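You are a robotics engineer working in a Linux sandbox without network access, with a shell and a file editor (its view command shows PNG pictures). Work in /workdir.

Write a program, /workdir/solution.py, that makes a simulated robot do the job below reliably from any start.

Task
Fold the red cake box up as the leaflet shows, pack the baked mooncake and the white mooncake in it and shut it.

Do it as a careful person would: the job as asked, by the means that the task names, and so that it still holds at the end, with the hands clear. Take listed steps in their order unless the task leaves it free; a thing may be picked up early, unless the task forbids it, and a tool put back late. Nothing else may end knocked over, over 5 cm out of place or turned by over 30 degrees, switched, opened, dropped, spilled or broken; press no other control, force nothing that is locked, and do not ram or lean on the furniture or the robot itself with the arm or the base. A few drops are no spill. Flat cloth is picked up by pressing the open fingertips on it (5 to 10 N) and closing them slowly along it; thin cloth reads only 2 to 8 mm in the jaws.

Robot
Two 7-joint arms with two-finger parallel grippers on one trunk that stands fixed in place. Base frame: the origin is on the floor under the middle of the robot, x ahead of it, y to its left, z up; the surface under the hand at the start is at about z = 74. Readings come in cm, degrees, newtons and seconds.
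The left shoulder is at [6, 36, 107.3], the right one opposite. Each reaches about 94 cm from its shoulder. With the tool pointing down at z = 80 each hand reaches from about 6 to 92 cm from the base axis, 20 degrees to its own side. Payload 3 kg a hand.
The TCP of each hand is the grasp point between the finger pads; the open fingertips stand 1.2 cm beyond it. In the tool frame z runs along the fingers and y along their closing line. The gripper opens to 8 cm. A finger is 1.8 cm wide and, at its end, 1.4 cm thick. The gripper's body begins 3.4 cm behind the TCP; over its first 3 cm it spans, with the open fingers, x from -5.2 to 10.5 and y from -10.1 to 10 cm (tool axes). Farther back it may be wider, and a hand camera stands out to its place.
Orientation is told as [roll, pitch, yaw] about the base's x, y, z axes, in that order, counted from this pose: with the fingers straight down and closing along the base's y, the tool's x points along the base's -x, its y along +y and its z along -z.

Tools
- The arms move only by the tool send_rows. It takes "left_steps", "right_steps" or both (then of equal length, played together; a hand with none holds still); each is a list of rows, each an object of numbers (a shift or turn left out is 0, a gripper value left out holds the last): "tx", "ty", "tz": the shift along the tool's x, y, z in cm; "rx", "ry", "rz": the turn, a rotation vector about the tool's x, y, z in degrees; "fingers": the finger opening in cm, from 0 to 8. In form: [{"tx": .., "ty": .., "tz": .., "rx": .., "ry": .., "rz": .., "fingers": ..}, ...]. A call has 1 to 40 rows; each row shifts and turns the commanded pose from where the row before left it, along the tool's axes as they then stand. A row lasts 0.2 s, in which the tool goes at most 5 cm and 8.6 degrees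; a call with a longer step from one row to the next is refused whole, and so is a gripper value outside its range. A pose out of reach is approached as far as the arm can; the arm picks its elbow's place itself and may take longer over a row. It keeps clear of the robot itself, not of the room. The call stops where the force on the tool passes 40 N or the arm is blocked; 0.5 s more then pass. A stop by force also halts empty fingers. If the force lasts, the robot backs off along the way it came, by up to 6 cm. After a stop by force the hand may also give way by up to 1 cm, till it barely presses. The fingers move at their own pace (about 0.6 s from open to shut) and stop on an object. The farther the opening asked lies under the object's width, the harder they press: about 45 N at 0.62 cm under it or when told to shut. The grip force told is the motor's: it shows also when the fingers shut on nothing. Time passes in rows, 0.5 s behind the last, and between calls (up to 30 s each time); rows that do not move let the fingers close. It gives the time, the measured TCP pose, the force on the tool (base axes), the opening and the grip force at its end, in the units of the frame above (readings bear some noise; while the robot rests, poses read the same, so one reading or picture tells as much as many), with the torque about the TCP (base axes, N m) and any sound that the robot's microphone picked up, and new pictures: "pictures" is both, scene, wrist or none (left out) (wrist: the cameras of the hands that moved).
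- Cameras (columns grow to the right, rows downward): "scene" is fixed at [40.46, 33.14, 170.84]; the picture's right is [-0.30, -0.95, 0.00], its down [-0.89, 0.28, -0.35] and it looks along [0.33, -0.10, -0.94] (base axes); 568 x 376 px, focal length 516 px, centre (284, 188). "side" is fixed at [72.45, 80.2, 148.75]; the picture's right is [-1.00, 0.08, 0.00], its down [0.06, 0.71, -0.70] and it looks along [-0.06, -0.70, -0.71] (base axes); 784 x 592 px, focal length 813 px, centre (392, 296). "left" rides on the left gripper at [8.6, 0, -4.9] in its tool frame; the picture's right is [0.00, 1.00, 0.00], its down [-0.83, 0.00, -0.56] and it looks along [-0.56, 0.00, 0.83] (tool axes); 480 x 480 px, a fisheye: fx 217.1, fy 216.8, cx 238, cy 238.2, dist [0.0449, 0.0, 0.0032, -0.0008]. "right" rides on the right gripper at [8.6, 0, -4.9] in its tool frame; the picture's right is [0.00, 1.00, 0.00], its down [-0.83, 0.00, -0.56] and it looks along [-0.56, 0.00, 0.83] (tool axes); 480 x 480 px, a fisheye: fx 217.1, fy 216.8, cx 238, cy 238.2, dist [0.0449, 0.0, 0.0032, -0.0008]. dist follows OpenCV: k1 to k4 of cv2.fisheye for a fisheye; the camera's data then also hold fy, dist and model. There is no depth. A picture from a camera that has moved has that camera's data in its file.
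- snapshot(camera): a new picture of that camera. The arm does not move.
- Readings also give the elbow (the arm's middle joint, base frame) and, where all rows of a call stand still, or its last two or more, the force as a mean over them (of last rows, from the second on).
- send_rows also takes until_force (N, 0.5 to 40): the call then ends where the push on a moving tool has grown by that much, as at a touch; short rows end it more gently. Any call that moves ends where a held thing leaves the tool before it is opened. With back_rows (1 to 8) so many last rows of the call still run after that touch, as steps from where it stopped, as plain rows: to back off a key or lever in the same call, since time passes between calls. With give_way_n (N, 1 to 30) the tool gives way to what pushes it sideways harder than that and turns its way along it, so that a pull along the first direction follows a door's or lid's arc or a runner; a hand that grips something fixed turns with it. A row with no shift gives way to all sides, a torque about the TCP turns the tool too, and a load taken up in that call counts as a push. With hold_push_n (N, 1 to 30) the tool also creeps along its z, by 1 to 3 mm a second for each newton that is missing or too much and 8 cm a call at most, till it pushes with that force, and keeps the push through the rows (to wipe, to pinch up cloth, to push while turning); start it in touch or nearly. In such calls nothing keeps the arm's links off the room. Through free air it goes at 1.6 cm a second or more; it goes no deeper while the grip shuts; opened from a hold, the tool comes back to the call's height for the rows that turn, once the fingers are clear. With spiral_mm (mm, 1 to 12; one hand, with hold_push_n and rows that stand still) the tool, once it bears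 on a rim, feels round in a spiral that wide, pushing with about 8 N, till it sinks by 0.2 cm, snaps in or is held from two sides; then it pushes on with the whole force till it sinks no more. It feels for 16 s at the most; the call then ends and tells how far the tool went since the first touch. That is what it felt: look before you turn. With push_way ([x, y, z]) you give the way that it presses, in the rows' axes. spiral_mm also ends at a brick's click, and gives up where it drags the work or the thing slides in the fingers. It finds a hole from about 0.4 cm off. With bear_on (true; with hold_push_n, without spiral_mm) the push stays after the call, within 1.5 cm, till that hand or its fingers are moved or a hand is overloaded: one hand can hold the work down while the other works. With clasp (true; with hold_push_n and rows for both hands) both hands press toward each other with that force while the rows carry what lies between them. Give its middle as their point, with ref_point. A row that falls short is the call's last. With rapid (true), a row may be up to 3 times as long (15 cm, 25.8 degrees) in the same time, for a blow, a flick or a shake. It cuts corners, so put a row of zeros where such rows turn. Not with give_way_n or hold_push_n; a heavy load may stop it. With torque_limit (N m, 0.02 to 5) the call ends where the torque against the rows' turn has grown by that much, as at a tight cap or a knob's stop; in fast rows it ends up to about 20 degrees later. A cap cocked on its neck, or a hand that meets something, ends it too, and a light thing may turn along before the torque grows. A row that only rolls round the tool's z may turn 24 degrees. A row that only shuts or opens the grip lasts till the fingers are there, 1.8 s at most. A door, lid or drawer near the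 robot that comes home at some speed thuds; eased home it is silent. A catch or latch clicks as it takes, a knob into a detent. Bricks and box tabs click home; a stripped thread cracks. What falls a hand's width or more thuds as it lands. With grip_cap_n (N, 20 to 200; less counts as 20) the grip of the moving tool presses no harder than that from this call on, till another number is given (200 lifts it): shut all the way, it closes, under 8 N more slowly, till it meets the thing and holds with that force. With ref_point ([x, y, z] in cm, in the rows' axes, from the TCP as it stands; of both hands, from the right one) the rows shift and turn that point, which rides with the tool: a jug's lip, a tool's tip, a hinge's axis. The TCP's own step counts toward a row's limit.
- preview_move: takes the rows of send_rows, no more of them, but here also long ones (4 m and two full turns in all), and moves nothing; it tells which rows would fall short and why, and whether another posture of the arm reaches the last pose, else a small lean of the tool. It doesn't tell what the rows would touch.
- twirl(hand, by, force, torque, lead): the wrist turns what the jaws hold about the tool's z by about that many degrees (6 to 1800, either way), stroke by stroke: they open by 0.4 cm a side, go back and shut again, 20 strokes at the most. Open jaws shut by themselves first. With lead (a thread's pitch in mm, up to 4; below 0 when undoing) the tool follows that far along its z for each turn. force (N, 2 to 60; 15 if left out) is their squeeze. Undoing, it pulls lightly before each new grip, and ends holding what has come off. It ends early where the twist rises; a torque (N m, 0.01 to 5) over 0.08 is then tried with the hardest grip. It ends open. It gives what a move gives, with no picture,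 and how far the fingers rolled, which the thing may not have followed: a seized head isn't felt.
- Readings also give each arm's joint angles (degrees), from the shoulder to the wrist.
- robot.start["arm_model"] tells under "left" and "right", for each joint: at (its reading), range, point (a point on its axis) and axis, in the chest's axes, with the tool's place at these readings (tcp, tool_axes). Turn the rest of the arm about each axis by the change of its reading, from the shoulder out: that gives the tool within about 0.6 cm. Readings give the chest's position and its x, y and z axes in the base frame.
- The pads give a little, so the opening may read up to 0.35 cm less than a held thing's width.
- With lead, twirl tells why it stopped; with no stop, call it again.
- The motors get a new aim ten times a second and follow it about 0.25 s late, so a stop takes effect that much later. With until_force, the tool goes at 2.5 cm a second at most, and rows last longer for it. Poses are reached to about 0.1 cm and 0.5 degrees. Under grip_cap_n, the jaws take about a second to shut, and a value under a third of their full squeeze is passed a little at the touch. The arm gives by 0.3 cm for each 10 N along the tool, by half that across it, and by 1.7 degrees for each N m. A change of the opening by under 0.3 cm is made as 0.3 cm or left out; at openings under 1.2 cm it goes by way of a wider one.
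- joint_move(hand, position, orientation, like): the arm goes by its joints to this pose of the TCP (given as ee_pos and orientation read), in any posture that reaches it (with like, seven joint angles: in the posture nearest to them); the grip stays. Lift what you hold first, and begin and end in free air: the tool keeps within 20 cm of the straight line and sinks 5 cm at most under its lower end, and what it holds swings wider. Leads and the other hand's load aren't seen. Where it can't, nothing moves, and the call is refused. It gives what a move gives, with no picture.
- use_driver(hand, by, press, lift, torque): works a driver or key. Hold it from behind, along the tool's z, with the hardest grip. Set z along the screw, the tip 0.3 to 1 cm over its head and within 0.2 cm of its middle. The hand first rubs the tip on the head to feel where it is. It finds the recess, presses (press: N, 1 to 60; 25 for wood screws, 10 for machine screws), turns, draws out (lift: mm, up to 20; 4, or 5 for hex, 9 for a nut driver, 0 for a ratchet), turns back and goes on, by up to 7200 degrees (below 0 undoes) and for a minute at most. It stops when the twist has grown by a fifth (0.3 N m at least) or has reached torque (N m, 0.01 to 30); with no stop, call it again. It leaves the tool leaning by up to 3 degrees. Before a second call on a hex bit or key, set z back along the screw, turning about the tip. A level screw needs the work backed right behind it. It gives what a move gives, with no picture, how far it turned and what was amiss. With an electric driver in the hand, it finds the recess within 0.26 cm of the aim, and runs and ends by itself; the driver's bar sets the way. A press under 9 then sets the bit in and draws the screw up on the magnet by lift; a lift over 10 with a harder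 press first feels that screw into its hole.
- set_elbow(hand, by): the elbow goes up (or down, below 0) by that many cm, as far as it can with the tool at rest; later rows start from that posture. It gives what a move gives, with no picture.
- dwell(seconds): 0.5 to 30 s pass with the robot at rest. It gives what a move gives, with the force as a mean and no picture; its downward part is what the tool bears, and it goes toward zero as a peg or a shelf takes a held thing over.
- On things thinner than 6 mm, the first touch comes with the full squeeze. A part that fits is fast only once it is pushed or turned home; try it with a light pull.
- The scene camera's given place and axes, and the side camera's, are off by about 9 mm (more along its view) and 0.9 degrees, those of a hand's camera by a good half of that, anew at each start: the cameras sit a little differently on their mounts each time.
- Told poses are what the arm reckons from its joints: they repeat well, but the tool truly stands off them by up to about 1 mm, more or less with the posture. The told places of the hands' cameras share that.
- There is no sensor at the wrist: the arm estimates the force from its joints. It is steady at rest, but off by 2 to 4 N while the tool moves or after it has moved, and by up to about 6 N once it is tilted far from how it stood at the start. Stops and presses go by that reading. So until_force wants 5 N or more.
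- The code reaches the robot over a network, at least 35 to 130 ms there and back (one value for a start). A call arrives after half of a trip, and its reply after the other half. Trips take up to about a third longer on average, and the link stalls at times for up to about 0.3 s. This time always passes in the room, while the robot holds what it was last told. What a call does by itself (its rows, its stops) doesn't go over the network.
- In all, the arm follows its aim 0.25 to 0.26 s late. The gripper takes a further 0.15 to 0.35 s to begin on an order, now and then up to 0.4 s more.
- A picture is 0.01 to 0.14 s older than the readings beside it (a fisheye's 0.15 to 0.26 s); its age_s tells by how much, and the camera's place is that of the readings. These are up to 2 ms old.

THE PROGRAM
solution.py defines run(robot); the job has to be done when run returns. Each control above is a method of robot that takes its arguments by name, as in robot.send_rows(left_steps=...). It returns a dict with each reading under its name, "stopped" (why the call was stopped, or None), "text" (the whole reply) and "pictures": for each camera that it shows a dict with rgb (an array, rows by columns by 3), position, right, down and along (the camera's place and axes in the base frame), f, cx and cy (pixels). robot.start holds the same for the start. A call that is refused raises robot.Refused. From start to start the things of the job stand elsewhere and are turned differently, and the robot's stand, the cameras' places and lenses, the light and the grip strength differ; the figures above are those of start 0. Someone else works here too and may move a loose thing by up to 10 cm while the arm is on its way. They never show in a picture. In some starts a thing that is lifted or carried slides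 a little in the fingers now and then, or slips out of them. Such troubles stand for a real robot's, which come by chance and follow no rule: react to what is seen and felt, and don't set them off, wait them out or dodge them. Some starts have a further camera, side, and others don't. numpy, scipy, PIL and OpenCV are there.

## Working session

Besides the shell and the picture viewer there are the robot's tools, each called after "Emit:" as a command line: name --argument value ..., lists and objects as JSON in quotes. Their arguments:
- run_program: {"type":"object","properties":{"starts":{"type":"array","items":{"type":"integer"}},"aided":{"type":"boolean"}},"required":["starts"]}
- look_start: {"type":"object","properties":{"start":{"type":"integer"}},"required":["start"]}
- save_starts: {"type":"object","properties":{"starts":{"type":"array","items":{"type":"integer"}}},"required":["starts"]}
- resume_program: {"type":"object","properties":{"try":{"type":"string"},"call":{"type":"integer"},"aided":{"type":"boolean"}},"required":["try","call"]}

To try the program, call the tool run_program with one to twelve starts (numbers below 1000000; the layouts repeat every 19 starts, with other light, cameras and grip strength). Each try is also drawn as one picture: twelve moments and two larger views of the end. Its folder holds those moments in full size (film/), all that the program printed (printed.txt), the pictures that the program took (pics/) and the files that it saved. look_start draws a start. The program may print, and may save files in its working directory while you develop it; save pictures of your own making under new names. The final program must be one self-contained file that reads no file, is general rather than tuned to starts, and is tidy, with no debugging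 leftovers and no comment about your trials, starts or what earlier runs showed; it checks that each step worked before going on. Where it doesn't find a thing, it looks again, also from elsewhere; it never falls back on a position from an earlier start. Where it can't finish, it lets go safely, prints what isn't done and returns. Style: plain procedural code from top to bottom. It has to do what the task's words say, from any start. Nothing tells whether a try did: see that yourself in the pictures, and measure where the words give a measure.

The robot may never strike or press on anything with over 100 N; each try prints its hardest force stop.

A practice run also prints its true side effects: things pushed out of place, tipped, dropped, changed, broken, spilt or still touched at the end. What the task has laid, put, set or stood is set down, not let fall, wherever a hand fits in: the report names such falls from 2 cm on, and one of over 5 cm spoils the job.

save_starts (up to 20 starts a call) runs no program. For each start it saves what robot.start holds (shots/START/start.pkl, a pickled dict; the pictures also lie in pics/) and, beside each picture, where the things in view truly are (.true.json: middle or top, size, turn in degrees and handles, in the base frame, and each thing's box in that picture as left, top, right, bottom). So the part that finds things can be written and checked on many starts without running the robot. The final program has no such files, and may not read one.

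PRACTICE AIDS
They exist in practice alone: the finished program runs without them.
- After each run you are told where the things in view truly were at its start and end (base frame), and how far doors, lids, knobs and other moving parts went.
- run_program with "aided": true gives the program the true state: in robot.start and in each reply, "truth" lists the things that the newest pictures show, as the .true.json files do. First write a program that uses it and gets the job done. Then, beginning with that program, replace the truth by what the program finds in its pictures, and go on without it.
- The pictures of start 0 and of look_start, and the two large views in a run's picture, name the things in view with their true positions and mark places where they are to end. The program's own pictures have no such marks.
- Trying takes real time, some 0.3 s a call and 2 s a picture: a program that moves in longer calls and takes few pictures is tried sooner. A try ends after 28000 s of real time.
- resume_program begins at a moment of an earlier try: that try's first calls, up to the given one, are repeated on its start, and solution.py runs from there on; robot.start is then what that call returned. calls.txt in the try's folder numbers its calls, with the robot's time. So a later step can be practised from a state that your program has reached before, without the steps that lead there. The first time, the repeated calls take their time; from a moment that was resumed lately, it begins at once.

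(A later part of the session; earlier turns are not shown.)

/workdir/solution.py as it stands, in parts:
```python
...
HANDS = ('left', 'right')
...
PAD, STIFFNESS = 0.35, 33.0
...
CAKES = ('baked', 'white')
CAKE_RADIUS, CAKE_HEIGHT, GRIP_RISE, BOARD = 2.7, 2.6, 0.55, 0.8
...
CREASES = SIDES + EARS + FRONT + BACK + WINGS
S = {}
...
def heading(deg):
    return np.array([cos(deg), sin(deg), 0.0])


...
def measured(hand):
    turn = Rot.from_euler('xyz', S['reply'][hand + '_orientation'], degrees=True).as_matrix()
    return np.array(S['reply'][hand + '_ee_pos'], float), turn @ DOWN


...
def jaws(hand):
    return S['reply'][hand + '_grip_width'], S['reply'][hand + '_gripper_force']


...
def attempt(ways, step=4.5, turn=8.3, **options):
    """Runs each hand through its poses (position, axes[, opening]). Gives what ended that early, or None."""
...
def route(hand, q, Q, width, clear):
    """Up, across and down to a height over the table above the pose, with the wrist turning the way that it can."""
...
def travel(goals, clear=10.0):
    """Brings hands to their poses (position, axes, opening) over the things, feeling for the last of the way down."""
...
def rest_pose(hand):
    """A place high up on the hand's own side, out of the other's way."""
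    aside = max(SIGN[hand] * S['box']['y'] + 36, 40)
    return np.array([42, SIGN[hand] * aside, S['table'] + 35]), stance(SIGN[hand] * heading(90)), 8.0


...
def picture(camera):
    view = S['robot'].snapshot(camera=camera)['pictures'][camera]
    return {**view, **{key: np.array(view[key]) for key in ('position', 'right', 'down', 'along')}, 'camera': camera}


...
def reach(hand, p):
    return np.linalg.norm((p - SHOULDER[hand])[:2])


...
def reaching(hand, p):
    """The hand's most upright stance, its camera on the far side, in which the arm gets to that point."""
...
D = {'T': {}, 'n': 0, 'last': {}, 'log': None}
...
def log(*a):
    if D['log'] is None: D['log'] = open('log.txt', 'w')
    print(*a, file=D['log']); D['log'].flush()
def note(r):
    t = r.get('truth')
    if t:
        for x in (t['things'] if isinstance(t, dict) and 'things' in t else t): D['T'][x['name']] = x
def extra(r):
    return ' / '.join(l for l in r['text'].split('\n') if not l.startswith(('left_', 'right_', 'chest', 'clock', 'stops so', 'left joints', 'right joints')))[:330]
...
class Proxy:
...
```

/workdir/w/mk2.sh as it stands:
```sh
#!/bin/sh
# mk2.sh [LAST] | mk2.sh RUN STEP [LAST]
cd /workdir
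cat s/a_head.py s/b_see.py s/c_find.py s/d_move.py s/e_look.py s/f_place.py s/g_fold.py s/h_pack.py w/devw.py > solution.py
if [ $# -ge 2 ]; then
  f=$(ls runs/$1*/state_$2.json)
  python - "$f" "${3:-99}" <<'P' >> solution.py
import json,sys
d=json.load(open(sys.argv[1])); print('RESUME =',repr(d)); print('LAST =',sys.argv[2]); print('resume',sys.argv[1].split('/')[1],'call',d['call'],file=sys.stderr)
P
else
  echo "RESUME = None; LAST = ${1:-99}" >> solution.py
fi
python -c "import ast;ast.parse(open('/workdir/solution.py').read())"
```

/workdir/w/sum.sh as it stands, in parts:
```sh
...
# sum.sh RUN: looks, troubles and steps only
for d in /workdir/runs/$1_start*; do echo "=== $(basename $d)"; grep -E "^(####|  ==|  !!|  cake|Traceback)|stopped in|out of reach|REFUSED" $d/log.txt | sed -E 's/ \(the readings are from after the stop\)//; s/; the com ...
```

```bash
cd /workdir; for s in 12 13 6 18 15 0 3 9; do echo "== $s"; grep -E "^XX" runs/051_start$s/log.txt | cut -c1-170; grep -E "out of reach" runs/051_start$s/log.txt | tail -1 | sed -E 's/.*(left|right) hand out of reach/\1/' | cut -c1-200; done
```

```text
== 12
XX baked left 0 empty colour 0.00
XX   calls 1 5.18/4.2 5.18/4.6 5.18/5.0 col 1.00 off [0.09 0.06 0.  ] tilt 0
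XX   calls 1 5.18/4.9 5.18/4.4 5.18/5.1 col 1.00 off [-0.1   0.03 -0.1 ] tilt 0
XX   calls 3 5.21/1.6 5.21/1.4 5.21/1.3 col 1.00 off [0.15 0.09 0.  ] tilt 0
XX   calls 5 5.08/4.5 5.08/4.6 5.08/4.4 col 1.00 off [ 0.09 -0.06 -0.2 ] tilt 0
XX white left 0 empty colour 0.00
XX   calls 3 5.25/1.5 5.25/1.7 5.25/1.9 col 0.99 off [0.05 0.02 0.  ] tilt 0
XX   calls 3 5.14/4.6 5.14/3.9 5.14/5.0 col 0.99 off [-0.02  0.05  0.  ] tilt 0
XX   calls 1 5.28/1.2 5.28/1.0 5.28/1.4 col 1.00 off [0.15 0.02 0.  ] tilt 0
XX   calls 3 5.25/1.9 5.25/2.0 5.25/1.7 col 1.00 off [-0.05 -0.03 -0.1 ] tilt 0
== 13
XX baked right 18 empty colour 0.00
XX   calls 1 5.16/4.9 5.16/5.4 5.16/5.2 col 0.99 off [ 0.07 -0.2   0.  ] tilt 0
XX   calls 1 5.31/1.6 5.31/1.2 5.28/1.1 col 0.99 off [ 0.31 -0.14 -0.7 ] tilt 0
XX   calls 3 5.25/2.3 5.22/1.2 5.22/1.5 col 0.98 off [ 0.01 -0.19 -0.1 ] tilt 0
XX   calls 5 5.19/1.5 5.19/1.5 5.19/1.2 col 1.00 off [ 0.02 -0.19  0.  ] tilt 0
XX white right 0 empty colour 0.00
XX   calls 1 5.34/2.1 5.28/0.1 F:s now the measured one 5.28/0.0 col 0.35 off [-0.19 -0.21 -1.9 ] tilt 15
== 6
XX baked right 22 empty colour 0.00
XX   calls 1 5.32/1.5 5.32/1.7 5.32/1.5 col 1.00 off [-0.16 -0.1   0.  ] tilt 0
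XX   calls 1 5.20/5.2 5.20/5.0 5.20/4.7 col 1.00 off [ 0.17 -0.04  0.  ] tilt 0
XX   calls 1 5.32/1.3 5.32/1.2 5.32/0.9 col 1.00 off [-0.12 -0.17 -0.4 ] tilt 0
XX   calls 1 5.20/5.3 5.20/5.1 5.20/4.6 col 0.99 off [-0.28 -0.18  0.  ] tilt 0
XX white right 40 empty colour 0.00
XX   calls 1 5.32/1.6 5.32/1.1 5.28/0.0 col 0.28 off [-4.92 -1.7  -2.  ] tilt 17
== 18
XX baked right 30 empty colour 0.00
XX   calls 5 5.15/1.6 5.15/1.8 5.15/2.3 col 0.99 off [-0.12  0.01 -0.1 ] tilt 0
XX   calls 9 4.88/4.6 4.88/4.8 4.88/5.0 col 1.00 off [0.04 0.01 0.  ] tilt 0
XX   calls 9 4.91/2.8 4.91/2.7 4.91/3.1 col 0.99 off [-0.18 -0.17 -0.1 ] tilt 0
XX   calls 9 4.84/6.0 4.84/5.5 4.84/5.6 col 0.99 off [ 0.12 -0.02  0.  ] tilt 0
XX white right 40 empty colour 0.00
XX   calls 5 5.15/5.1 5.15/5.0 5.15/5.1 col 1.00 off [-0.01 -0.05 -0.1 ] tilt 0
XX   calls 1 5.15/4.2 5.15/4.5 5.15/4.1 col 1.00 off [0.13 0.05 0.  ] tilt 0
XX   calls 1 5.26/1.4 5.26/1.1 5.26/1.5 col 1.00 off [ 0.08 -0.    0.  ] tilt 0
XX   calls 3 5.26/2.2 5.26/1.6 5.26/2.1 col 1.00 off [ 0.07 -0.04  0.  ] tilt 0
== 15
XX baked right 44 empty colour 0.03
XX   calls 3 5.25/1.8 5.25/1.6 5.25/1.7 col 1.00 off [-0.06 -0.06  0.  ] tilt 0
XX   calls 3 5.14/5.4 5.14/5.4 5.14/5.4 col 1.00 off [-0.19 -0.04  0.  ] tilt 0
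XX   calls 5 5.23/2.2 5.23/2.0 5.23/2.2 col 1.00 off [0.04 0.07 0.1 ] tilt 0
XX   calls 3 5.25/1.2 5.25/1.0 5.25/1.1 col 1.00 off [ 0.01  0.   -0.1 ] tilt 0
XX white right 20 empty colour 0.00
XX   calls 1 5.29/2.2 5.29/1.9 5.29/2.3 col 1.00 off [ 0.1  -0.03  0.  ] tilt 0
XX   calls 1 5.19/5.9 5.19/6.1 5.19/5.3 col 1.00 off [-0.12  0.01 -0.1 ] tilt 0
XX   calls 3 5.27/2.4 5.27/2.4 5.27/2.6 col 1.00 off [-0.06  0.1   0.  ] tilt 0
XX   calls 1 5.31/1.6 5.31/1.4 5.31/1.2 col 1.00 off [0.02 0.06 0.  ] tilt 0
== 0
XX baked left 14 empty colour 0.00
XX   calls 5 5.08/5.6 5.04/5.4 5.04/5.5 col 0.97 off [-0.01  0.06 -0.1 ] tilt 0
XX   calls 5 5.18/1.6 5.18/1.5 5.15/0.0 col 1.00 off [-3.87 -0.11 -1.9 ] tilt 0
XX white left 0 empty colour 0.00
XX   calls 5 5.18/1.2 5.18/1.0 5.18/1.1 col 0.99 off [-0.24 -0.01  0.  ] tilt 0
XX   calls 7 5.08/2.0 5.04/1.4 5.08/1.8 col 1.00 off [-0.01  0.03  0.  ] tilt 0
XX   calls 7 4.93/6.2 4.93/5.8 4.93/6.1 col 1.00 off [0.16 0.01 0.  ] tilt 0
XX   calls 7 5.11/3.1 5.08/3.1 5.08/3.5 col 1.00 off [0.04 0.1  0.  ] tilt 0
== 3
left, approached as far as the arm can: row 2 (row 2: the arm is stretched; short by 0.9 cm and 2.0 degrees)
== 9
XX baked right 26 empty colour 0.01
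XX   calls 1 5.01/13.7 5.01/14.3 5.01/13.5 col 0.94 off [0.15 0.09 0.  ] tilt 0
XX   calls 1 5.02/13.8 5.02/13.8 5.01/14.1 col 0.94 off [-0.41 -0.12  0.  ] tilt 0
XX   calls 1 5.02/14.6 5.02/14.1 5.02/14.0 col 0.99 off [-0.27 -0.13 -0.2 ] tilt 0
XX   calls 1 5.01/13.5 5.01/14.1 5.01/13.9 col 0.98 off [-0.12 -0.06 -0.1 ] tilt 0
right, approached as far as the arm can: row 3 (row 3: the arm is stretched; short by 0.4 cm and 0.0 degrees)
```

```bash
cd /workdir; for s in 18 0 12 9; do echo "== $s"; grep -E "pinch:|^XX [bw]" runs/051_start$s/log.txt | sed -E 's/^[0-9]+ t([0-9]+) pinch:[0-9]+<run[^|]*\|[lr] [-0-9. ]+F[-0-9. ]+w([0-9.]+) g([-0-9.]+)/\2\/\3/; s/\|box[-0-9. ]+y-?[0-9]+ t[0-9]+//' | grep -v "^7\.[56]" | tr '\n' ' ' | tr -s ' ' | cut -c1-900; echo; done; grep -A12 -- "--- 9$" runs/051_start9/texts.txt | cut -c1-200; grep -E "^ *(8|9|10|11)[ :]" runs/051_start9/calls.txt | cut -c1-250
```

```text
== 18
XX baked right 30 empty colour 0.00 5.30/0.2 5.23/1.1 5.15/1.6 5.26/0.3 5.26/0.1 5.11/0.0 5.03/0.6 4.88/4.6 5.26/0.0 5.26/0.0 5.15/0.1 5.07/0.0 4.91/2.8 5.34/0.1 5.23/0.3 5.15/0.0 5.03/0.4 4.84/6.0 XX white right 40 empty colour 0.00 5.30/0.5 5.26/1.0 5.15/5.1 stopped in row 4 (right hand): the held thing left the tool; the commanded pose is now the measured one 5.15/4.2 5.26/1.4 5.30/0.9 5.26/2.2 

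== 0
XX baked left 14 empty colour 0.00 5.26/0.0 5.26/0.1 5.08/5.6 5.26/0.0 5.26/0.1 5.18/1.6 XX white left 0 empty colour 0.00 5.26/0.1 5.26/0.0 5.18/1.2 5.29/0.2 5.29/0.0 5.11/0.1 5.08/2.0 5.26/0.0 5.26/0.1 5.15/0.0 4.93/6.2 5.33/0.1 5.22/0.0 5.11/0.1 5.11/3.1 

== 12
XX baked left 0 empty colour 0.00 5.18/4.2 5.18/4.9 5.28/0.0 5.21/1.6 5.32/0.1 5.25/1.0 5.08/4.5 stopped in row 3 (left hand): the held thing left the tool; the commanded pose is now the measured one XX white left 0 empty colour 0.00 5.28/1.1 5.25/1.5 5.28/1.1 5.14/4.6 5.28/1.2 5.28/1.1 5.25/1.9 stopped in row 3 (left hand): the held thing left the tool; the commanded pose is now the measured one 

== 9
XX baked right 26 empty colour 0.01 5.01/13.7 5.02/13.8 5.02/14.6 stopped in row 3 (right hand): the held thing left the tool; the commanded pose is now the measured one 5.01/13.5 

--- 9
clock: 22.1
left_ee_pos: [42.03, 40.03, 109.0]
left_orientation: [-0.1, -0.1, -90.1]
left_wrist_force: [0.4, -1.7, -0.9]
left_wrist_torque: [0.29, -0.04, 0.17]
left_grip_width: 8.0
left_gripper_force: 0.0
left_joint angles: [10.5, -35.3, -15.1, 148.4, -9.4, 66.4, -88.2]
left_elbow: [-5.17, 40.3, 137.72]
right_ee_pos: [86.35, -4.68, 78.98]
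right_orientation: [0.0, 26.1, -158.9]
right_wrist_force: [0.7, 0.6, -1.4]
8 19.6 s send_rows
9 22.1 s send_rows
10 22.1 s snapshot
11 23.5 s send_rows
```

```bash
cd /workdir; for r in 049 050; do for d in runs/${r}_start*; do echo "== $d"; cat $d/log.txt | cut -c1-110 | head -18; done; done | head -90
```

```text
== runs/049_start1
== baked right 22
5.26 | B 4.99/15.6S1 4.99/15.1 | C 4.99/15.5S4 4.99/14.7 | D 4.99/15.3S1 4.99/15.7 | A 4.99/15.2S4 4.99/14.4
5.22 | B 5.26/2.6 5.26/2.5 | C 5.26/2.2 5.26/2.4 | D 5.26/2.0 5.26/2.8 | A 5.26/2.3 5.26/2.7
5.18 | B 5.26/2.5 5.26/3.0 | C 5.26/2.3 5.26/2.6 | D 5.26/2.2 5.26/2.4 | A 5.26/2.6 5.26/2.2
5.14 | B 4.95/17.3S1 4.95/17.5 | C 5.26/2.6 5.26/2.2 | D 5.11/20.4S1 4.95/16.8 | A 5.26/2.5 5.26/2.6
5.10 | B 5.23/3.3 5.23/3.5 | C 5.26/2.6 5.26/2.8 | D 5.23/3.5 5.23/3.5 | A 5.26/2.8 5.26/2.8
5.06 | B 5.23/4.0 5.23/3.6 | C 5.19/4.0 5.19/3.7 | D 5.19/4.9 5.19/4.4 | A 5.23/3.3 5.23/3.2
5.02 | B 5.19/5.6 5.19/5.1 | C 5.19/5.1 5.19/4.4 | D 5.19/4.3 5.19/4.7 | A 5.19/4.2 5.19/4.2
4.98 | B 5.19/5.1 5.19/5.0 | C 5.19/4.7 5.19/5.1 | D 5.19/4.7 5.19/5.6 | A 5.19/4.8 5.19/4.8
4.92 | B 5.15/6.4 5.15/5.3 | C 5.15/7.0 5.15/6.1 | D 5.15/6.3 5.15/5.5 | A 5.15/6.7 5.15/6.9
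4.86 | B 5.15/6.8 5.15/6.8 | C 5.15/7.0 5.15/6.4 | D 5.11/8.4 5.11/8.3 | A 5.11/8.5 5.11/8.3
== white right 6
5.26 | B 5.19/3.7 5.19/3.1 | C 5.30/1.4 5.30/1.6 | D 4.95/14.8 5.30/0.3 | A 5.26/1.2 5.30/1.3
5.22 | B 5.26/1.9 5.26/1.9 | C 5.26/0.1 5.19/19.7 | D 5.30/1.5 5.30/1.8 | A 5.26/1.3 5.26/2.0
5.18 | B 5.23/1.0 5.23/1.4 | C 5.23/1.9 5.23/1.6 | D 4.91/15.6S1 4.91/15.8 | A 4.91/15.6S2 4.91/15.0
5.14 | B 5.19/2.0 5.19/2.0 | C 5.19/2.3 5.19/2.5 | D 5.19/2.2 5.19/2.5 | A 5.19/2.3 5.19/2.2
5.10 | B 5.19/1.9 5.19/2.2 | C 5.19/2.2 5.19/2.0 | D 5.19/2.4 5.19/1.4 | A 5.19/2.1 5.19/2.3
5.06 | B 5.19/1.9 5.15/3.1 | C 5.15/3.0 5.15/2.6 | D 5.19/2.1 5.19/2.3 | A 5.19/2.5 5.19/1.9
== runs/049_start13
== baked right 18
5.26 | B 5.16/5.5 5.16/5.0 | C 5.16/4.5 5.16/5.1 | D 5.16/4.7 5.16/5.4 | A 5.16/5.2 5.16/5.0
5.22 | B 5.25/2.6 5.25/2.4 | C 5.16/5.6 5.16/5.1 | D 5.16/4.6 5.16/5.2 | A 5.25/3.0 5.25/3.0
5.18 | B 5.22/3.9 5.22/3.3 | C 5.16/5.1S2 5.16/5.0 | D 5.25/2.9 5.25/2.8 | A 5.22/3.1 5.22/3.4
5.14 | B 5.22/3.1 5.22/3.8 | C 5.22/3.6 5.22/3.6 | D 5.19/3.8 5.19/4.3 | A 5.19/3.8 5.19/4.2
5.10 | B 5.19/3.8 5.19/4.1 | C 5.19/4.5 5.19/4.4 | D 5.19/3.7 5.19/3.6 | A 5.19/3.9 5.19/4.3
5.06 | B 5.13/6.5 5.13/6.2 | C 5.16/5.6 5.16/5.8 | D 5.16/5.2 5.16/5.0 | A 4.76/27.2S5 5.02/0.0
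5.02 | B 5.02/0.1 5.02/0.0 | C 5.02/0.1 5.02/0.0 | D 5.02/0.0 5.02/0.0 | A 5.02/0.0 5.02/0.0
4.98 | B 5.02/0.1 5.02/0.0 | C 5.02/0.0 5.02/0.0 | D 5.02/0.1 5.02/0.1 | A 5.02/0.0 5.02/0.1
4.92 | B 4.96/1.6 4.96/0.9 | C 4.81/4.8 4.81/4.7 | D 4.96/0.5 4.96/1.2 | A 4.81/4.7 4.81/5.0
4.86 | B 4.87/3.4 4.90/2.9 | C 4.81/5.2 4.81/5.4 | D 4.81/4.6 4.81/5.1 | A 4.81/5.1 4.81/5.4
== white right 0
5.26 | B 5.16/4.8 5.19/5.3 | C 5.19/5.4 5.19/5.6 | D 5.19/5.3 5.19/4.8 | A 5.16/5.0 5.16/5.3
5.22 | B 5.25/2.6 5.25/3.4 | C 5.19/5.1S3 5.19/5.0 | D 5.25/2.8 5.25/3.1 | A 5.19/5.0S2 5.19/4.7
5.18 | B 5.25/3.3 5.25/2.7 | C 5.22/3.3 5.22/3.4 | D 5.22/3.6 5.22/3.6 | A 5.16/5.5S3 5.16/5.7
5.14 | B 5.16/4.8 5.16/5.8 | C 5.16/6.3S4 5.16/6.2 | D 5.22/3.1 5.22/4.2 | A 5.22/3.3 5.22/4.3
5.10 | B 5.10/13.7 5.10/0.0 | C 5.10/0.2 5.10/0.0 | D 5.10/0.1 5.10/0.1 | A 5.10/0.1 5.10/0.1
5.06 | B 5.10/0.1 5.10/0.0 | C 5.10/0.1 5.10/0.0 | D 5.10/0.0 5.10/0.1 | A 5.10/0.1 5.10/0.0
== runs/050_start12
== baked left 0
5.00  F 4.62/23.0S3>5.04/0.1 N 4.87/4.2 C 5.18/0.1
4.85  F 4.87/5.7S3 N 4.87/5.3S3 C 4.48/24.0S3>4.90/1.4
4.70  F 4.38/25.6S3>4.65/0.8 N 4.72/2.6 C 4.34/25.7S3>4.72/1.6
4.55  F 4.27/26.2S3>5.56/0.0 N 4.55/5.4S3 C 4.55/4.4S3
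4.55  F 4.27/26.3S3>4.51/33.9 N 4.23/25.9S3>4.48/34.9 C 4.55/3.4S3
4.55  F 4.23/25.8S3 N 4.23/25.7S3>4.58/2.5 C 4.58/2.9
4.55  F 4.23/26.4S3>4.58/3.0 N 4.23/25.7S2>4.58/2.7 C 4.58/2.3
4.55  F 4.23/26.2S3>4.58/3.4 N 4.20/24.5S2>4.58/1.5 C 4.55/2.1S3
== white left 0
5.30  F 5.32/0.8 N 5.14/4.5 C 5.46/0.1
5.15  F 5.14/4.8S3 N 4.58/16.4S3>5.18/0.1 C 5.14/0.1
5.00  F 4.97/0.6 N 4.97/0.2 C 5.04/0.0
4.85  F 4.87/1.1 N 4.76/4.5 C 4.83/2.7
4.85  F 4.87/1.5 N 4.76/4.7 C 4.87/1.5
4.85  F 4.76/4.6 N 4.76/5.2 C 4.83/2.7
4.85  F 4.87/1.6 N 4.76/5.3 C 4.87/2.3S3
4.85  F 4.87/0.0 N 4.87/0.2 C 4.79/0.2
== runs/050_start13
== baked right 18
5.00  F 5.13/5.6 N 5.10/7.9 C 5.10/7.0
5.00  F 5.13/6.3 N 5.10/7.6 C 5.10/7.6
5.00  F 5.13/5.7 N 4.70/26.9S3>5.05/0.0 C 4.96/0.8
4.85  F 4.78/5.5 N 4.78/4.9 C 4.84/3.1S3
4.85  F 4.90/2.0 N 4.78/5.0 C 4.87/2.1
4.70  F 4.78/4.7 N 4.81/4.7 C 4.73/7.1
4.70  F 4.41/27.1S3>4.73/1.4 N 4.70/0.7 C 4.67/2.2
4.55  F 4.21/25.6S2>4.58/1.7 N 4.44/5.4 C 4.44/4.9
== white right 0
5.30  F 5.31/1.7S3 N 5.34/1.1 C 5.28/2.1
5.30  F 5.31/1.7 N 5.19/4.9 C 5.28/1.9
5.30  F 5.31/1.1 N 5.25/0.0 C 5.45/0.0
5.15  F 5.19/1.0 N 5.02/4.4 C 5.31/0.0
5.00  F 4.55/21.3S3>5.02/0.0 N 5.02/0.1 C 4.96/0.8
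5.00  F 5.05/0.1 N 5.05/0.1 C 4.96/0.4
5.00  F 4.96/0.1 N 4.96/0.0 C 5.16/0.1
4.85  F 4.76/5.5 N 4.76/5.3 C 4.84/2.5
== runs/050_start6
== baked right 22
5.00  F 5.16/5.9 N 5.14/7.5 C 5.12/7.8
5.00  F 5.18/5.8 N 5.16/7.2 C 5.12/7.8
5.00  F 5.18/6.4 N 5.16/7.0 C 5.12/7.4
5.00  F 5.18/5.9 N 5.16/7.0 C 5.12/7.4
5.00  F 5.16/6.2 N 5.16/6.7 C 5.12/7.3
5.00  F 5.18/5.9 N 5.16/6.9 C 5.14/6.8
5.00  F 5.18/5.5 N 5.16/6.9 C 5.12/7.9
5.00  F 5.16/5.7 N 5.14/6.7 C 5.12/7.7
== white right 40
5.30  F 5.32/1.5 N 5.20/5.0 C 5.26/2.8
5.30  F 5.30/1.4 N 5.32/1.4 C 5.28/2.1
5.30  F 5.32/2.0 N 5.20/5.7 C 5.24/3.0
```

```bash
cd /workdir; cat > w/x4.py <<'E'

def run(robot):
    note(robot.start); robot=Proxy(robot)
    S.update(robot=robot, reply=robot.start, table=74.0, mounts={}, cakes={}, packed={}, clicks=0)
    S.update(out=heading(90), along=heading(0), edge=np.inf, folds={name: 0.0 for name in CREASES})
    S['aim'] = {hand: measured(hand) for hand in HANDS}
    S['box'] = {'x': 55.0, 'y': 0.0, 'yaw': 0.0, **S['folds']}
    def s(hand): return '%.2f/%.1f'%jaws(hand)
    for n,cake in enumerate(CAKES):
        place=np.array(D['T'][cake+' mooncake']['centre']); hand=min(HANDS,key=lambda h: reach(h,place))
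        travel({h: rest_pose(h) for h in HANDS}, 35)
        R,lean=reaching(hand,place+GRIP_RISE*Z); p=place+GRIP_RISE*Z-PAD*R[:,2]
        attempt({hand:route(hand,p-6*R[:,2],R,7.6,7)}); log('XX',cake,hand,lean)
        for kw in (dict(by=-8,lead=-1),dict(by=8,lead=-1),dict(by=-30,lead=-1),dict(by=30,lead=-1),dict(by=-8),dict(by=-200,lead=-1),dict(by=200,lead=-1)):
            if lean>15 and abs(kw['by'])>100: continue
            picture(hand); place=np.array(D['T'][cake+' mooncake']['centre']); p=place+GRIP_RISE*Z-PAD*R[:,2]
            attempt({hand:[(p-4*R[:,2],R,7.6),(p,R)]},step=1.5); t0=S['reply']['clock']
            try: S['reply']=robot.twirl(hand=hand,force=4,**kw)
            except robot.Refused as e: log('XX refused',kw,e); continue
            q,Q=S['aim'][hand]=measured(hand)
            o='%s t%.1f %s d%s turn %.0f [%s]'%(kw,S['reply']['clock']-t0,s(hand),q-p,np.degrees(Rot.from_matrix(R.T@Q).as_rotvec()[2]),extra(S['reply'])[:200])
            f=attempt({hand:[(q+1.5*Z,Q)]},1); o+=' '+s(hand); picture(hand); t=D['T'][cake+' mooncake']
            o+=' off %s tilt %s'%(np.array(t['centre'])-place,t['tilt']); log('XX  ',o)
            attempt({hand:[(p+0.05*Z,R)]},step=0.6); attempt({hand:[(*S['aim'][hand],7.6)]*6})
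        attempt({hand:[(p-6*R[:,2]+3*Z,R)]})
E
sh w/mk2.sh; cat w/x4.py >> solution.py
```

```text
(no output)
```

Emit:
run_program --starts '[12]' --aided true

```text
start 12: the program ran to its end; ended at 254 s after 109 calls; force stops 0; side effects: baked cake broken; white cake broken; picture: runs/052_start12/film.png
truly, at the start (base frame, cm): red cake box middle [54.3, 3.5, 74.1], turned -60.0 degrees; baked mooncake middle [80.3, 39.6, 76.1], turned 123.0 degrees; red cake box inside top [54.4, 3.6, 74.3], turned -60.0 degrees; white mooncake middle [82.4, 30.8, 76.1], turned 123.0 degrees; cake box leaflet middle [81.8, -6.6, 87.3], turned -137.0 degrees; red cake box right side middle [59.8, -6.1, 74.1], turned to 0.0 degrees (shut 90.0, open 0.0); red cake box right back ear middle [67.6, -1.6, 74.1], turned to 0.0 degrees (shut 90.0, open 0.0); red cake box right front ear middle [51.8, -10.7, 74.1], turned to -0.0 degrees (shut 90.0, open 0.0); red cake box right lid wing middle [74.8, 3.8, 74.1], turned to 0.0 degrees (shut 90.0, open 0.0); red cake box left lid wing middle [64.8, 21.1, 74.1], turned to 0.0 degrees (shut 90.0, open 0.0); red cake box back wall middle [62.1, 8.0, 74.1], turned to -0.0 degrees (shut 90.0, open 0.0); red cake box left back ear middle [56.6, 17.5, 74.1], turned to 0.0 degrees (shut 90.0, open 0.0); red cake box front wall middle [46.4, -1.1, 74.1], turned to -0.0 degrees (shut 90.0, open 0.0); red cake box lid middle [69.5, 12.3, 74.1], turned to -0.0 degrees (shut 90.0, open 0.0); cake board middle [81.3, 35.2, 74.4], turned -167.0 degrees; red cake box wall top middle [44.0, -2.4, 74.1], turned to -0.0 degrees (shut 90.0, open 0.0)
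truly, at the end (base frame, cm): red cake box middle [54.3, 3.5, 74.1], turned -60.0 degrees; baked mooncake middle [80.4, 40.1, 76.1], turned -102.0 degrees; red cake box inside top [54.4, 3.6, 74.3], turned -60.0 degrees; white mooncake middle [82.3, 30.2, 76.1], turned 132.0 degrees; cake board middle [81.3, 35.2, 74.4], turned -167.0 degrees; red cake box lid flap middle [76.5, 16.3, 74.1], turned to 0.0 degrees (shut 90.0, open 0.0); red cake box left lid wing middle [64.8, 21.1, 74.1], turned to 0.0 degrees (shut 90.0, open 0.0); red cake box lid middle [69.5, 12.3, 74.1], turned to -0.0 degrees (shut 90.0, open 0.0); red cake box right lid wing middle [74.8, 3.8, 74.1], turned to 0.0 degrees (shut 90.0, open 0.0); red cake box left back ear middle [56.6, 17.5, 74.1], turned to 0.0 degrees (shut 90.0, open 0.0); red cake box back wall middle [62.1, 8.0, 74.1], turned to -0.0 degrees (shut 90.0, open 0.0); cake box leaflet middle [81.8, -6.6, 87.3], turned -137.0 degrees; red cake box right back ear middle [67.6, -1.6, 74.1], turned to 0.0 degrees (shut 90.0, open 0.0); red cake box left side middle [48.7, 13.1, 74.1], turned to 0.0 degrees (shut 90.0, open 0.0); orange t-shirt middle [111.8, 57.9, 74.2], its own corners (two of the hem, then the upper outer ends) [[83.6, 62.5, 74.2], [107.2, 86.1, 74.2], [137.8, 67.6, 74.3], [102.1, 31.9, 74.3]], the middle of its top edge [126.1, 43.6, 74.2], 100% lying open; red cake box right side middle [59.8, -6.1, 74.1], turned to 0.0 degrees (shut 90.0, open 0.0)
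truly, parts that move: red cake box right side turns from 90 (shut) to 0 (open) degrees: 0 at the start, 0 to 0 on the way, 0 at the end; red cake box right back ear turns from 90 (shut) to 0 (open) degrees: 0 at the start, 0 to 0 on the way, 0 at the end; red cake box right front ear turns from 90 (shut) to 0 (open) degrees: -0 at the start, -0 to -0 on the way, -0 at the end; red cake box right lid wing turns from 90 (shut) to 0 (open) degrees: 0 at the start, 0 to 0 on the way, 0 at the end; red cake box left lid wing turns from 90 (shut) to 0 (open) degrees: 0 at the start, 0 to 0 on the way, 0 at the end; red cake box back wall turns from 90 (shut) to 0 (open) degrees: -0 at the start, -0 to -0 on the way, -0 at the end; red cake box left back ear turns from 90 (shut) to 0 (open) degrees: 0 at the start, 0 to 0 on the way, 0 at the end; red cake box front wall turns from 90 (shut) to 0 (open) degrees: -0 at the start, -0 to -0 on the way, -0 at the end
```

```bash
cd /workdir; grep -E "^XX" runs/052_start12/log.txt | cut -c1-360
```

```text
XX baked left 0
XX   {'by': -8, 'lead': -1} t5.7 7.42/0.1 d[-0.08  0.02 -0.14] turn -8 [fingers rolled: -8.0 / strokes: 1] 7.42/0.0 off [0. 0. 0.] tilt 0
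XX   {'by': 8, 'lead': -1} t5.7 7.38/0.1 d[-0.03 -0.07  0.  ] turn 8 [fingers rolled: 8.0 / strokes: 1] 7.38/0.1 off [0. 0. 0.] tilt 0
XX   {'by': -30, 'lead': -1} t6.7 7.42/0.0 d[0.02 0.05 0.04] turn -30 [fingers rolled: -30.0 / strokes: 1] 7.42/0.0 off [0.  0.2 0. ] tilt 0
XX   {'by': 30, 'lead': -1} t13.9 7.38/0.1 d[0.06 0.05 0.02] turn -15 [fingers rolled: 30.0 / strokes: 1] 7.38/0.0 off [0.  0.1 0. ] tilt 0
XX   {'by': -8} t6.3 7.38/0.0 d[ 0.   -0.02  0.01] turn -8 [fingers rolled: -8.0 / strokes: 1] 7.38/0.1 off [0. 0. 0.] tilt 0
XX   {'by': -200, 'lead': -1} t10.1 4.87/18.5 d[-0.23  0.11  0.56] turn 160 [fingers rolled: -200.0 / strokes: 2 / stopped: it has come off its thread and is still held] 4.30/31.3 off [-0.2  0.1  2. ] tilt 1
XX   {'by': 200, 'lead': -1} t12.9 5.84/0.0 d[0.12 0.21 0.56] turn -127 [fingers rolled: 200.0 / strokes: 2] 5.84/0.1 off [0.1 0.3 0. ] tilt 0
XX white left 0
XX   {'by': -8, 'lead': -1} t5.8 7.03/0.0 d[ 0.17 -0.07  0.21] turn -8 [fingers rolled: -8.0 / strokes: 1] 7.03/0.0 off [ 0.  -0.1  0. ] tilt 0
XX   {'by': 8, 'lead': -1} t6.3 6.68/0.0 d[0.02 0.06 0.05] turn 8 [fingers rolled: 8.0 / strokes: 1] 6.68/0.1 off [0.  0.1 0. ] tilt 0
XX   {'by': -30, 'lead': -1} t6.9 6.65/0.0 d[-0.06 -0.06  0.04] turn -30 [fingers rolled: -30.0 / strokes: 1] 6.65/0.1 off [-0.2 -0.2  0. ] tilt 0
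XX   {'by': 30, 'lead': -1} t14.5 6.75/0.1 d[ 0.05 -0.09  0.02] turn -15 [fingers rolled: 30.0 / strokes: 1] 6.75/0.1 off [-0.1 -0.1  0. ] tilt 0
XX   {'by': -8} t6.4 6.47/0.0 d[0.01 0.01 0.05] turn -8 [fingers rolled: -8.0 / strokes: 1] 6.47/0.1 off [0. 0. 0.] tilt 0
XX   {'by': -200, 'lead': -1} t12.6 6.47/0.0 d[-0.15 -0.05  0.02] turn 160 [fingers rolled: -200.0 / strokes: 2] 6.47/0.0 off [-0.4 -0.1  0. ] tilt 0
XX   {'by': 200, 'lead': -1} t12.9 6.68/0.1 d[ 0.25 -0.01  0.61] turn -123 [fingers rolled: 200.0 / strokes: 2] 6.68/0.0 off [ 0.5 -0.3  0. ] tilt 0
```

```bash
cd /workdir; tail -7 runs/051_start3/log.txt | cut -c1-330; echo; tail -6 runs/051_start9/log.txt | cut -c1-330; sed -n 1,60p w/kin.py
```

```text
4 t12 travel:501<run<<module>  left hand out of reach, approached as far as the arm can: row 13 (row 13: the arm is stretched; short by 1.9 cm and 4.0 degrees)
     joints ('left', [4, 57, -22, 28, 18, 96, -180], [83.1, 38.9, 108.9]) ('right', [26, -39, -29, 148, -19, 68, -79], [42.0, -40.0, 108.9])
5 t13 travel:501<run<<module>  left hand out of reach, approached as far as the arm can: row 2 (row 2: the arm is stretched; short by 0.9 cm and 2.0 degrees)
     joints ('left', [4, 58, -21, 28, 18, 96, -180], [83.1, 38.8, 108.9]) ('right', [26, -39, -29, 148, -19, 68, -79], [42.0, -40.0, 108.9])
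6 t14 travel:501<run<<module>  left hand out of reach, approached as far as the arm can: row 2 (row 2: the arm is stretched; short by 0.9 cm and 2.0 degrees)
     joints ('left', [4, 58, -21, 28, 18, 96, -180], [83.1, 38.8, 108.9]) ('right', [26, -39, -29, 148, -19, 68, -79], [42.0, -40.0, 108.9])
  !! TROUBLE a hand fell short

     joints ('left', [11, -35, -15, 148, -9, 66, -88], [42.1, 40.0, 109.0]) ('right', [14, 59, 8, 23, -7, 98, -177], [80.1, -14.5, 108.8])
43 t73 travel:501<run<<module>  right hand out of reach, approached as far as the arm can: row 3 (row 3: the arm is stretched; short by 0.5 cm and 1.0 degrees)
     joints ('left', [11, -35, -15, 148, -9, 66, -88], [42.1, 39.9, 109.0]) ('right', [14, 59, 8, 24, -7, 97, -178], [80.1, -14.3, 108.8])
44 t75 travel:501<run<<module>  right hand out of reach, approached as far as the arm can: row 3 (row 3: the arm is stretched; short by 0.4 cm and 0.0 degrees)
     joints ('left', [11, -35, -15, 148, -9, 66, -88], [42.1, 39.9, 109.0]) ('right', [14, 58, 8, 27, -6, 96, -178], [80.1, -14.2, 108.8])
  !! TROUBLE a hand fell short


def chain(hand, joints):
    """Points and axes of the arm's joints, and the tool's pose, at these joint angles (base frame)."""
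    model, chest = S['arms'][hand], S['chest']
    R, t, points, axes = np.eye(3), chest, [], []
    for point, axis, turn in zip(model['point'], model['axis'], np.asarray(joints) - model['at']):
        points.append(R @ point + t)
        axes.append(R @ axis)
        R = R @ rot(axis, turn)
        t = points[-1] - R @ point
    return np.array(points), np.array(axes), R @ model['tcp'] + t, R @ np.transpose(model['tool_axes'])


def swivel(hand, points):
    """How far the elbow is swung outward about the line from the shoulder to the wrist, in degrees."""
    line = unit(points[5] - points[0])
    outward = unit(np.cross(Z, line)) * SIGN[hand]
    elbow = points[3] - points[0]
    return np.degrees(np.arctan2(elbow @ outward, elbow @ np.cross(line, outward) * SIGN[hand]))


def posture(hand, p, R, swing):
    """Joint angles that bring the tool to the pose with the elbow swung outward by that much, and the miss."""
    limits = np.array(S['arms'][hand]['range']) + [4, -4]

    def errors(joints):
        points, _, q, Q = chain(hand, joints)
        return np.r_[q - p, 20 * Rot.from_matrix(Q @ R.T).as_rotvec(), 0.01 * (swivel(hand, points) - swing), 0.001 * joints[[0, 2]]]

    seed = np.array([0, 10, 0, 120, 0, 50, -45.0])
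    fit = least_squares(errors, seed, bounds=limits.T, max_nfev=60)
    return fit.x, np.linalg.norm(fit.fun[:6])


def best_posture(hand, p, R):
    lean = -R[:, 2] @ unit(np.cross(Z, p - S['chest'] - [6, 36 * SIGN[hand], 0])) * SIGN[hand]
    return posture(hand, p, R, max(np.degrees(np.arcsin(lean)), 0) + 8)


def settle(hand, p, R):
    joints, miss = best_posture(hand, p, R)
    turn = Rot.from_matrix(R @ DOWN.T).as_euler('xyz', degrees=True)
    S['reply'] = S['robot'].joint_move(hand=hand, position=list(map(float, p)), orientation=list(map(float, turn)), like=list(map(float, joints)))
    note(S['reply']); print('   jm', joints, '%.2f' % miss, extra(S['reply']), S['reply']['clock'])
    S['aim'][hand] = p, R
```

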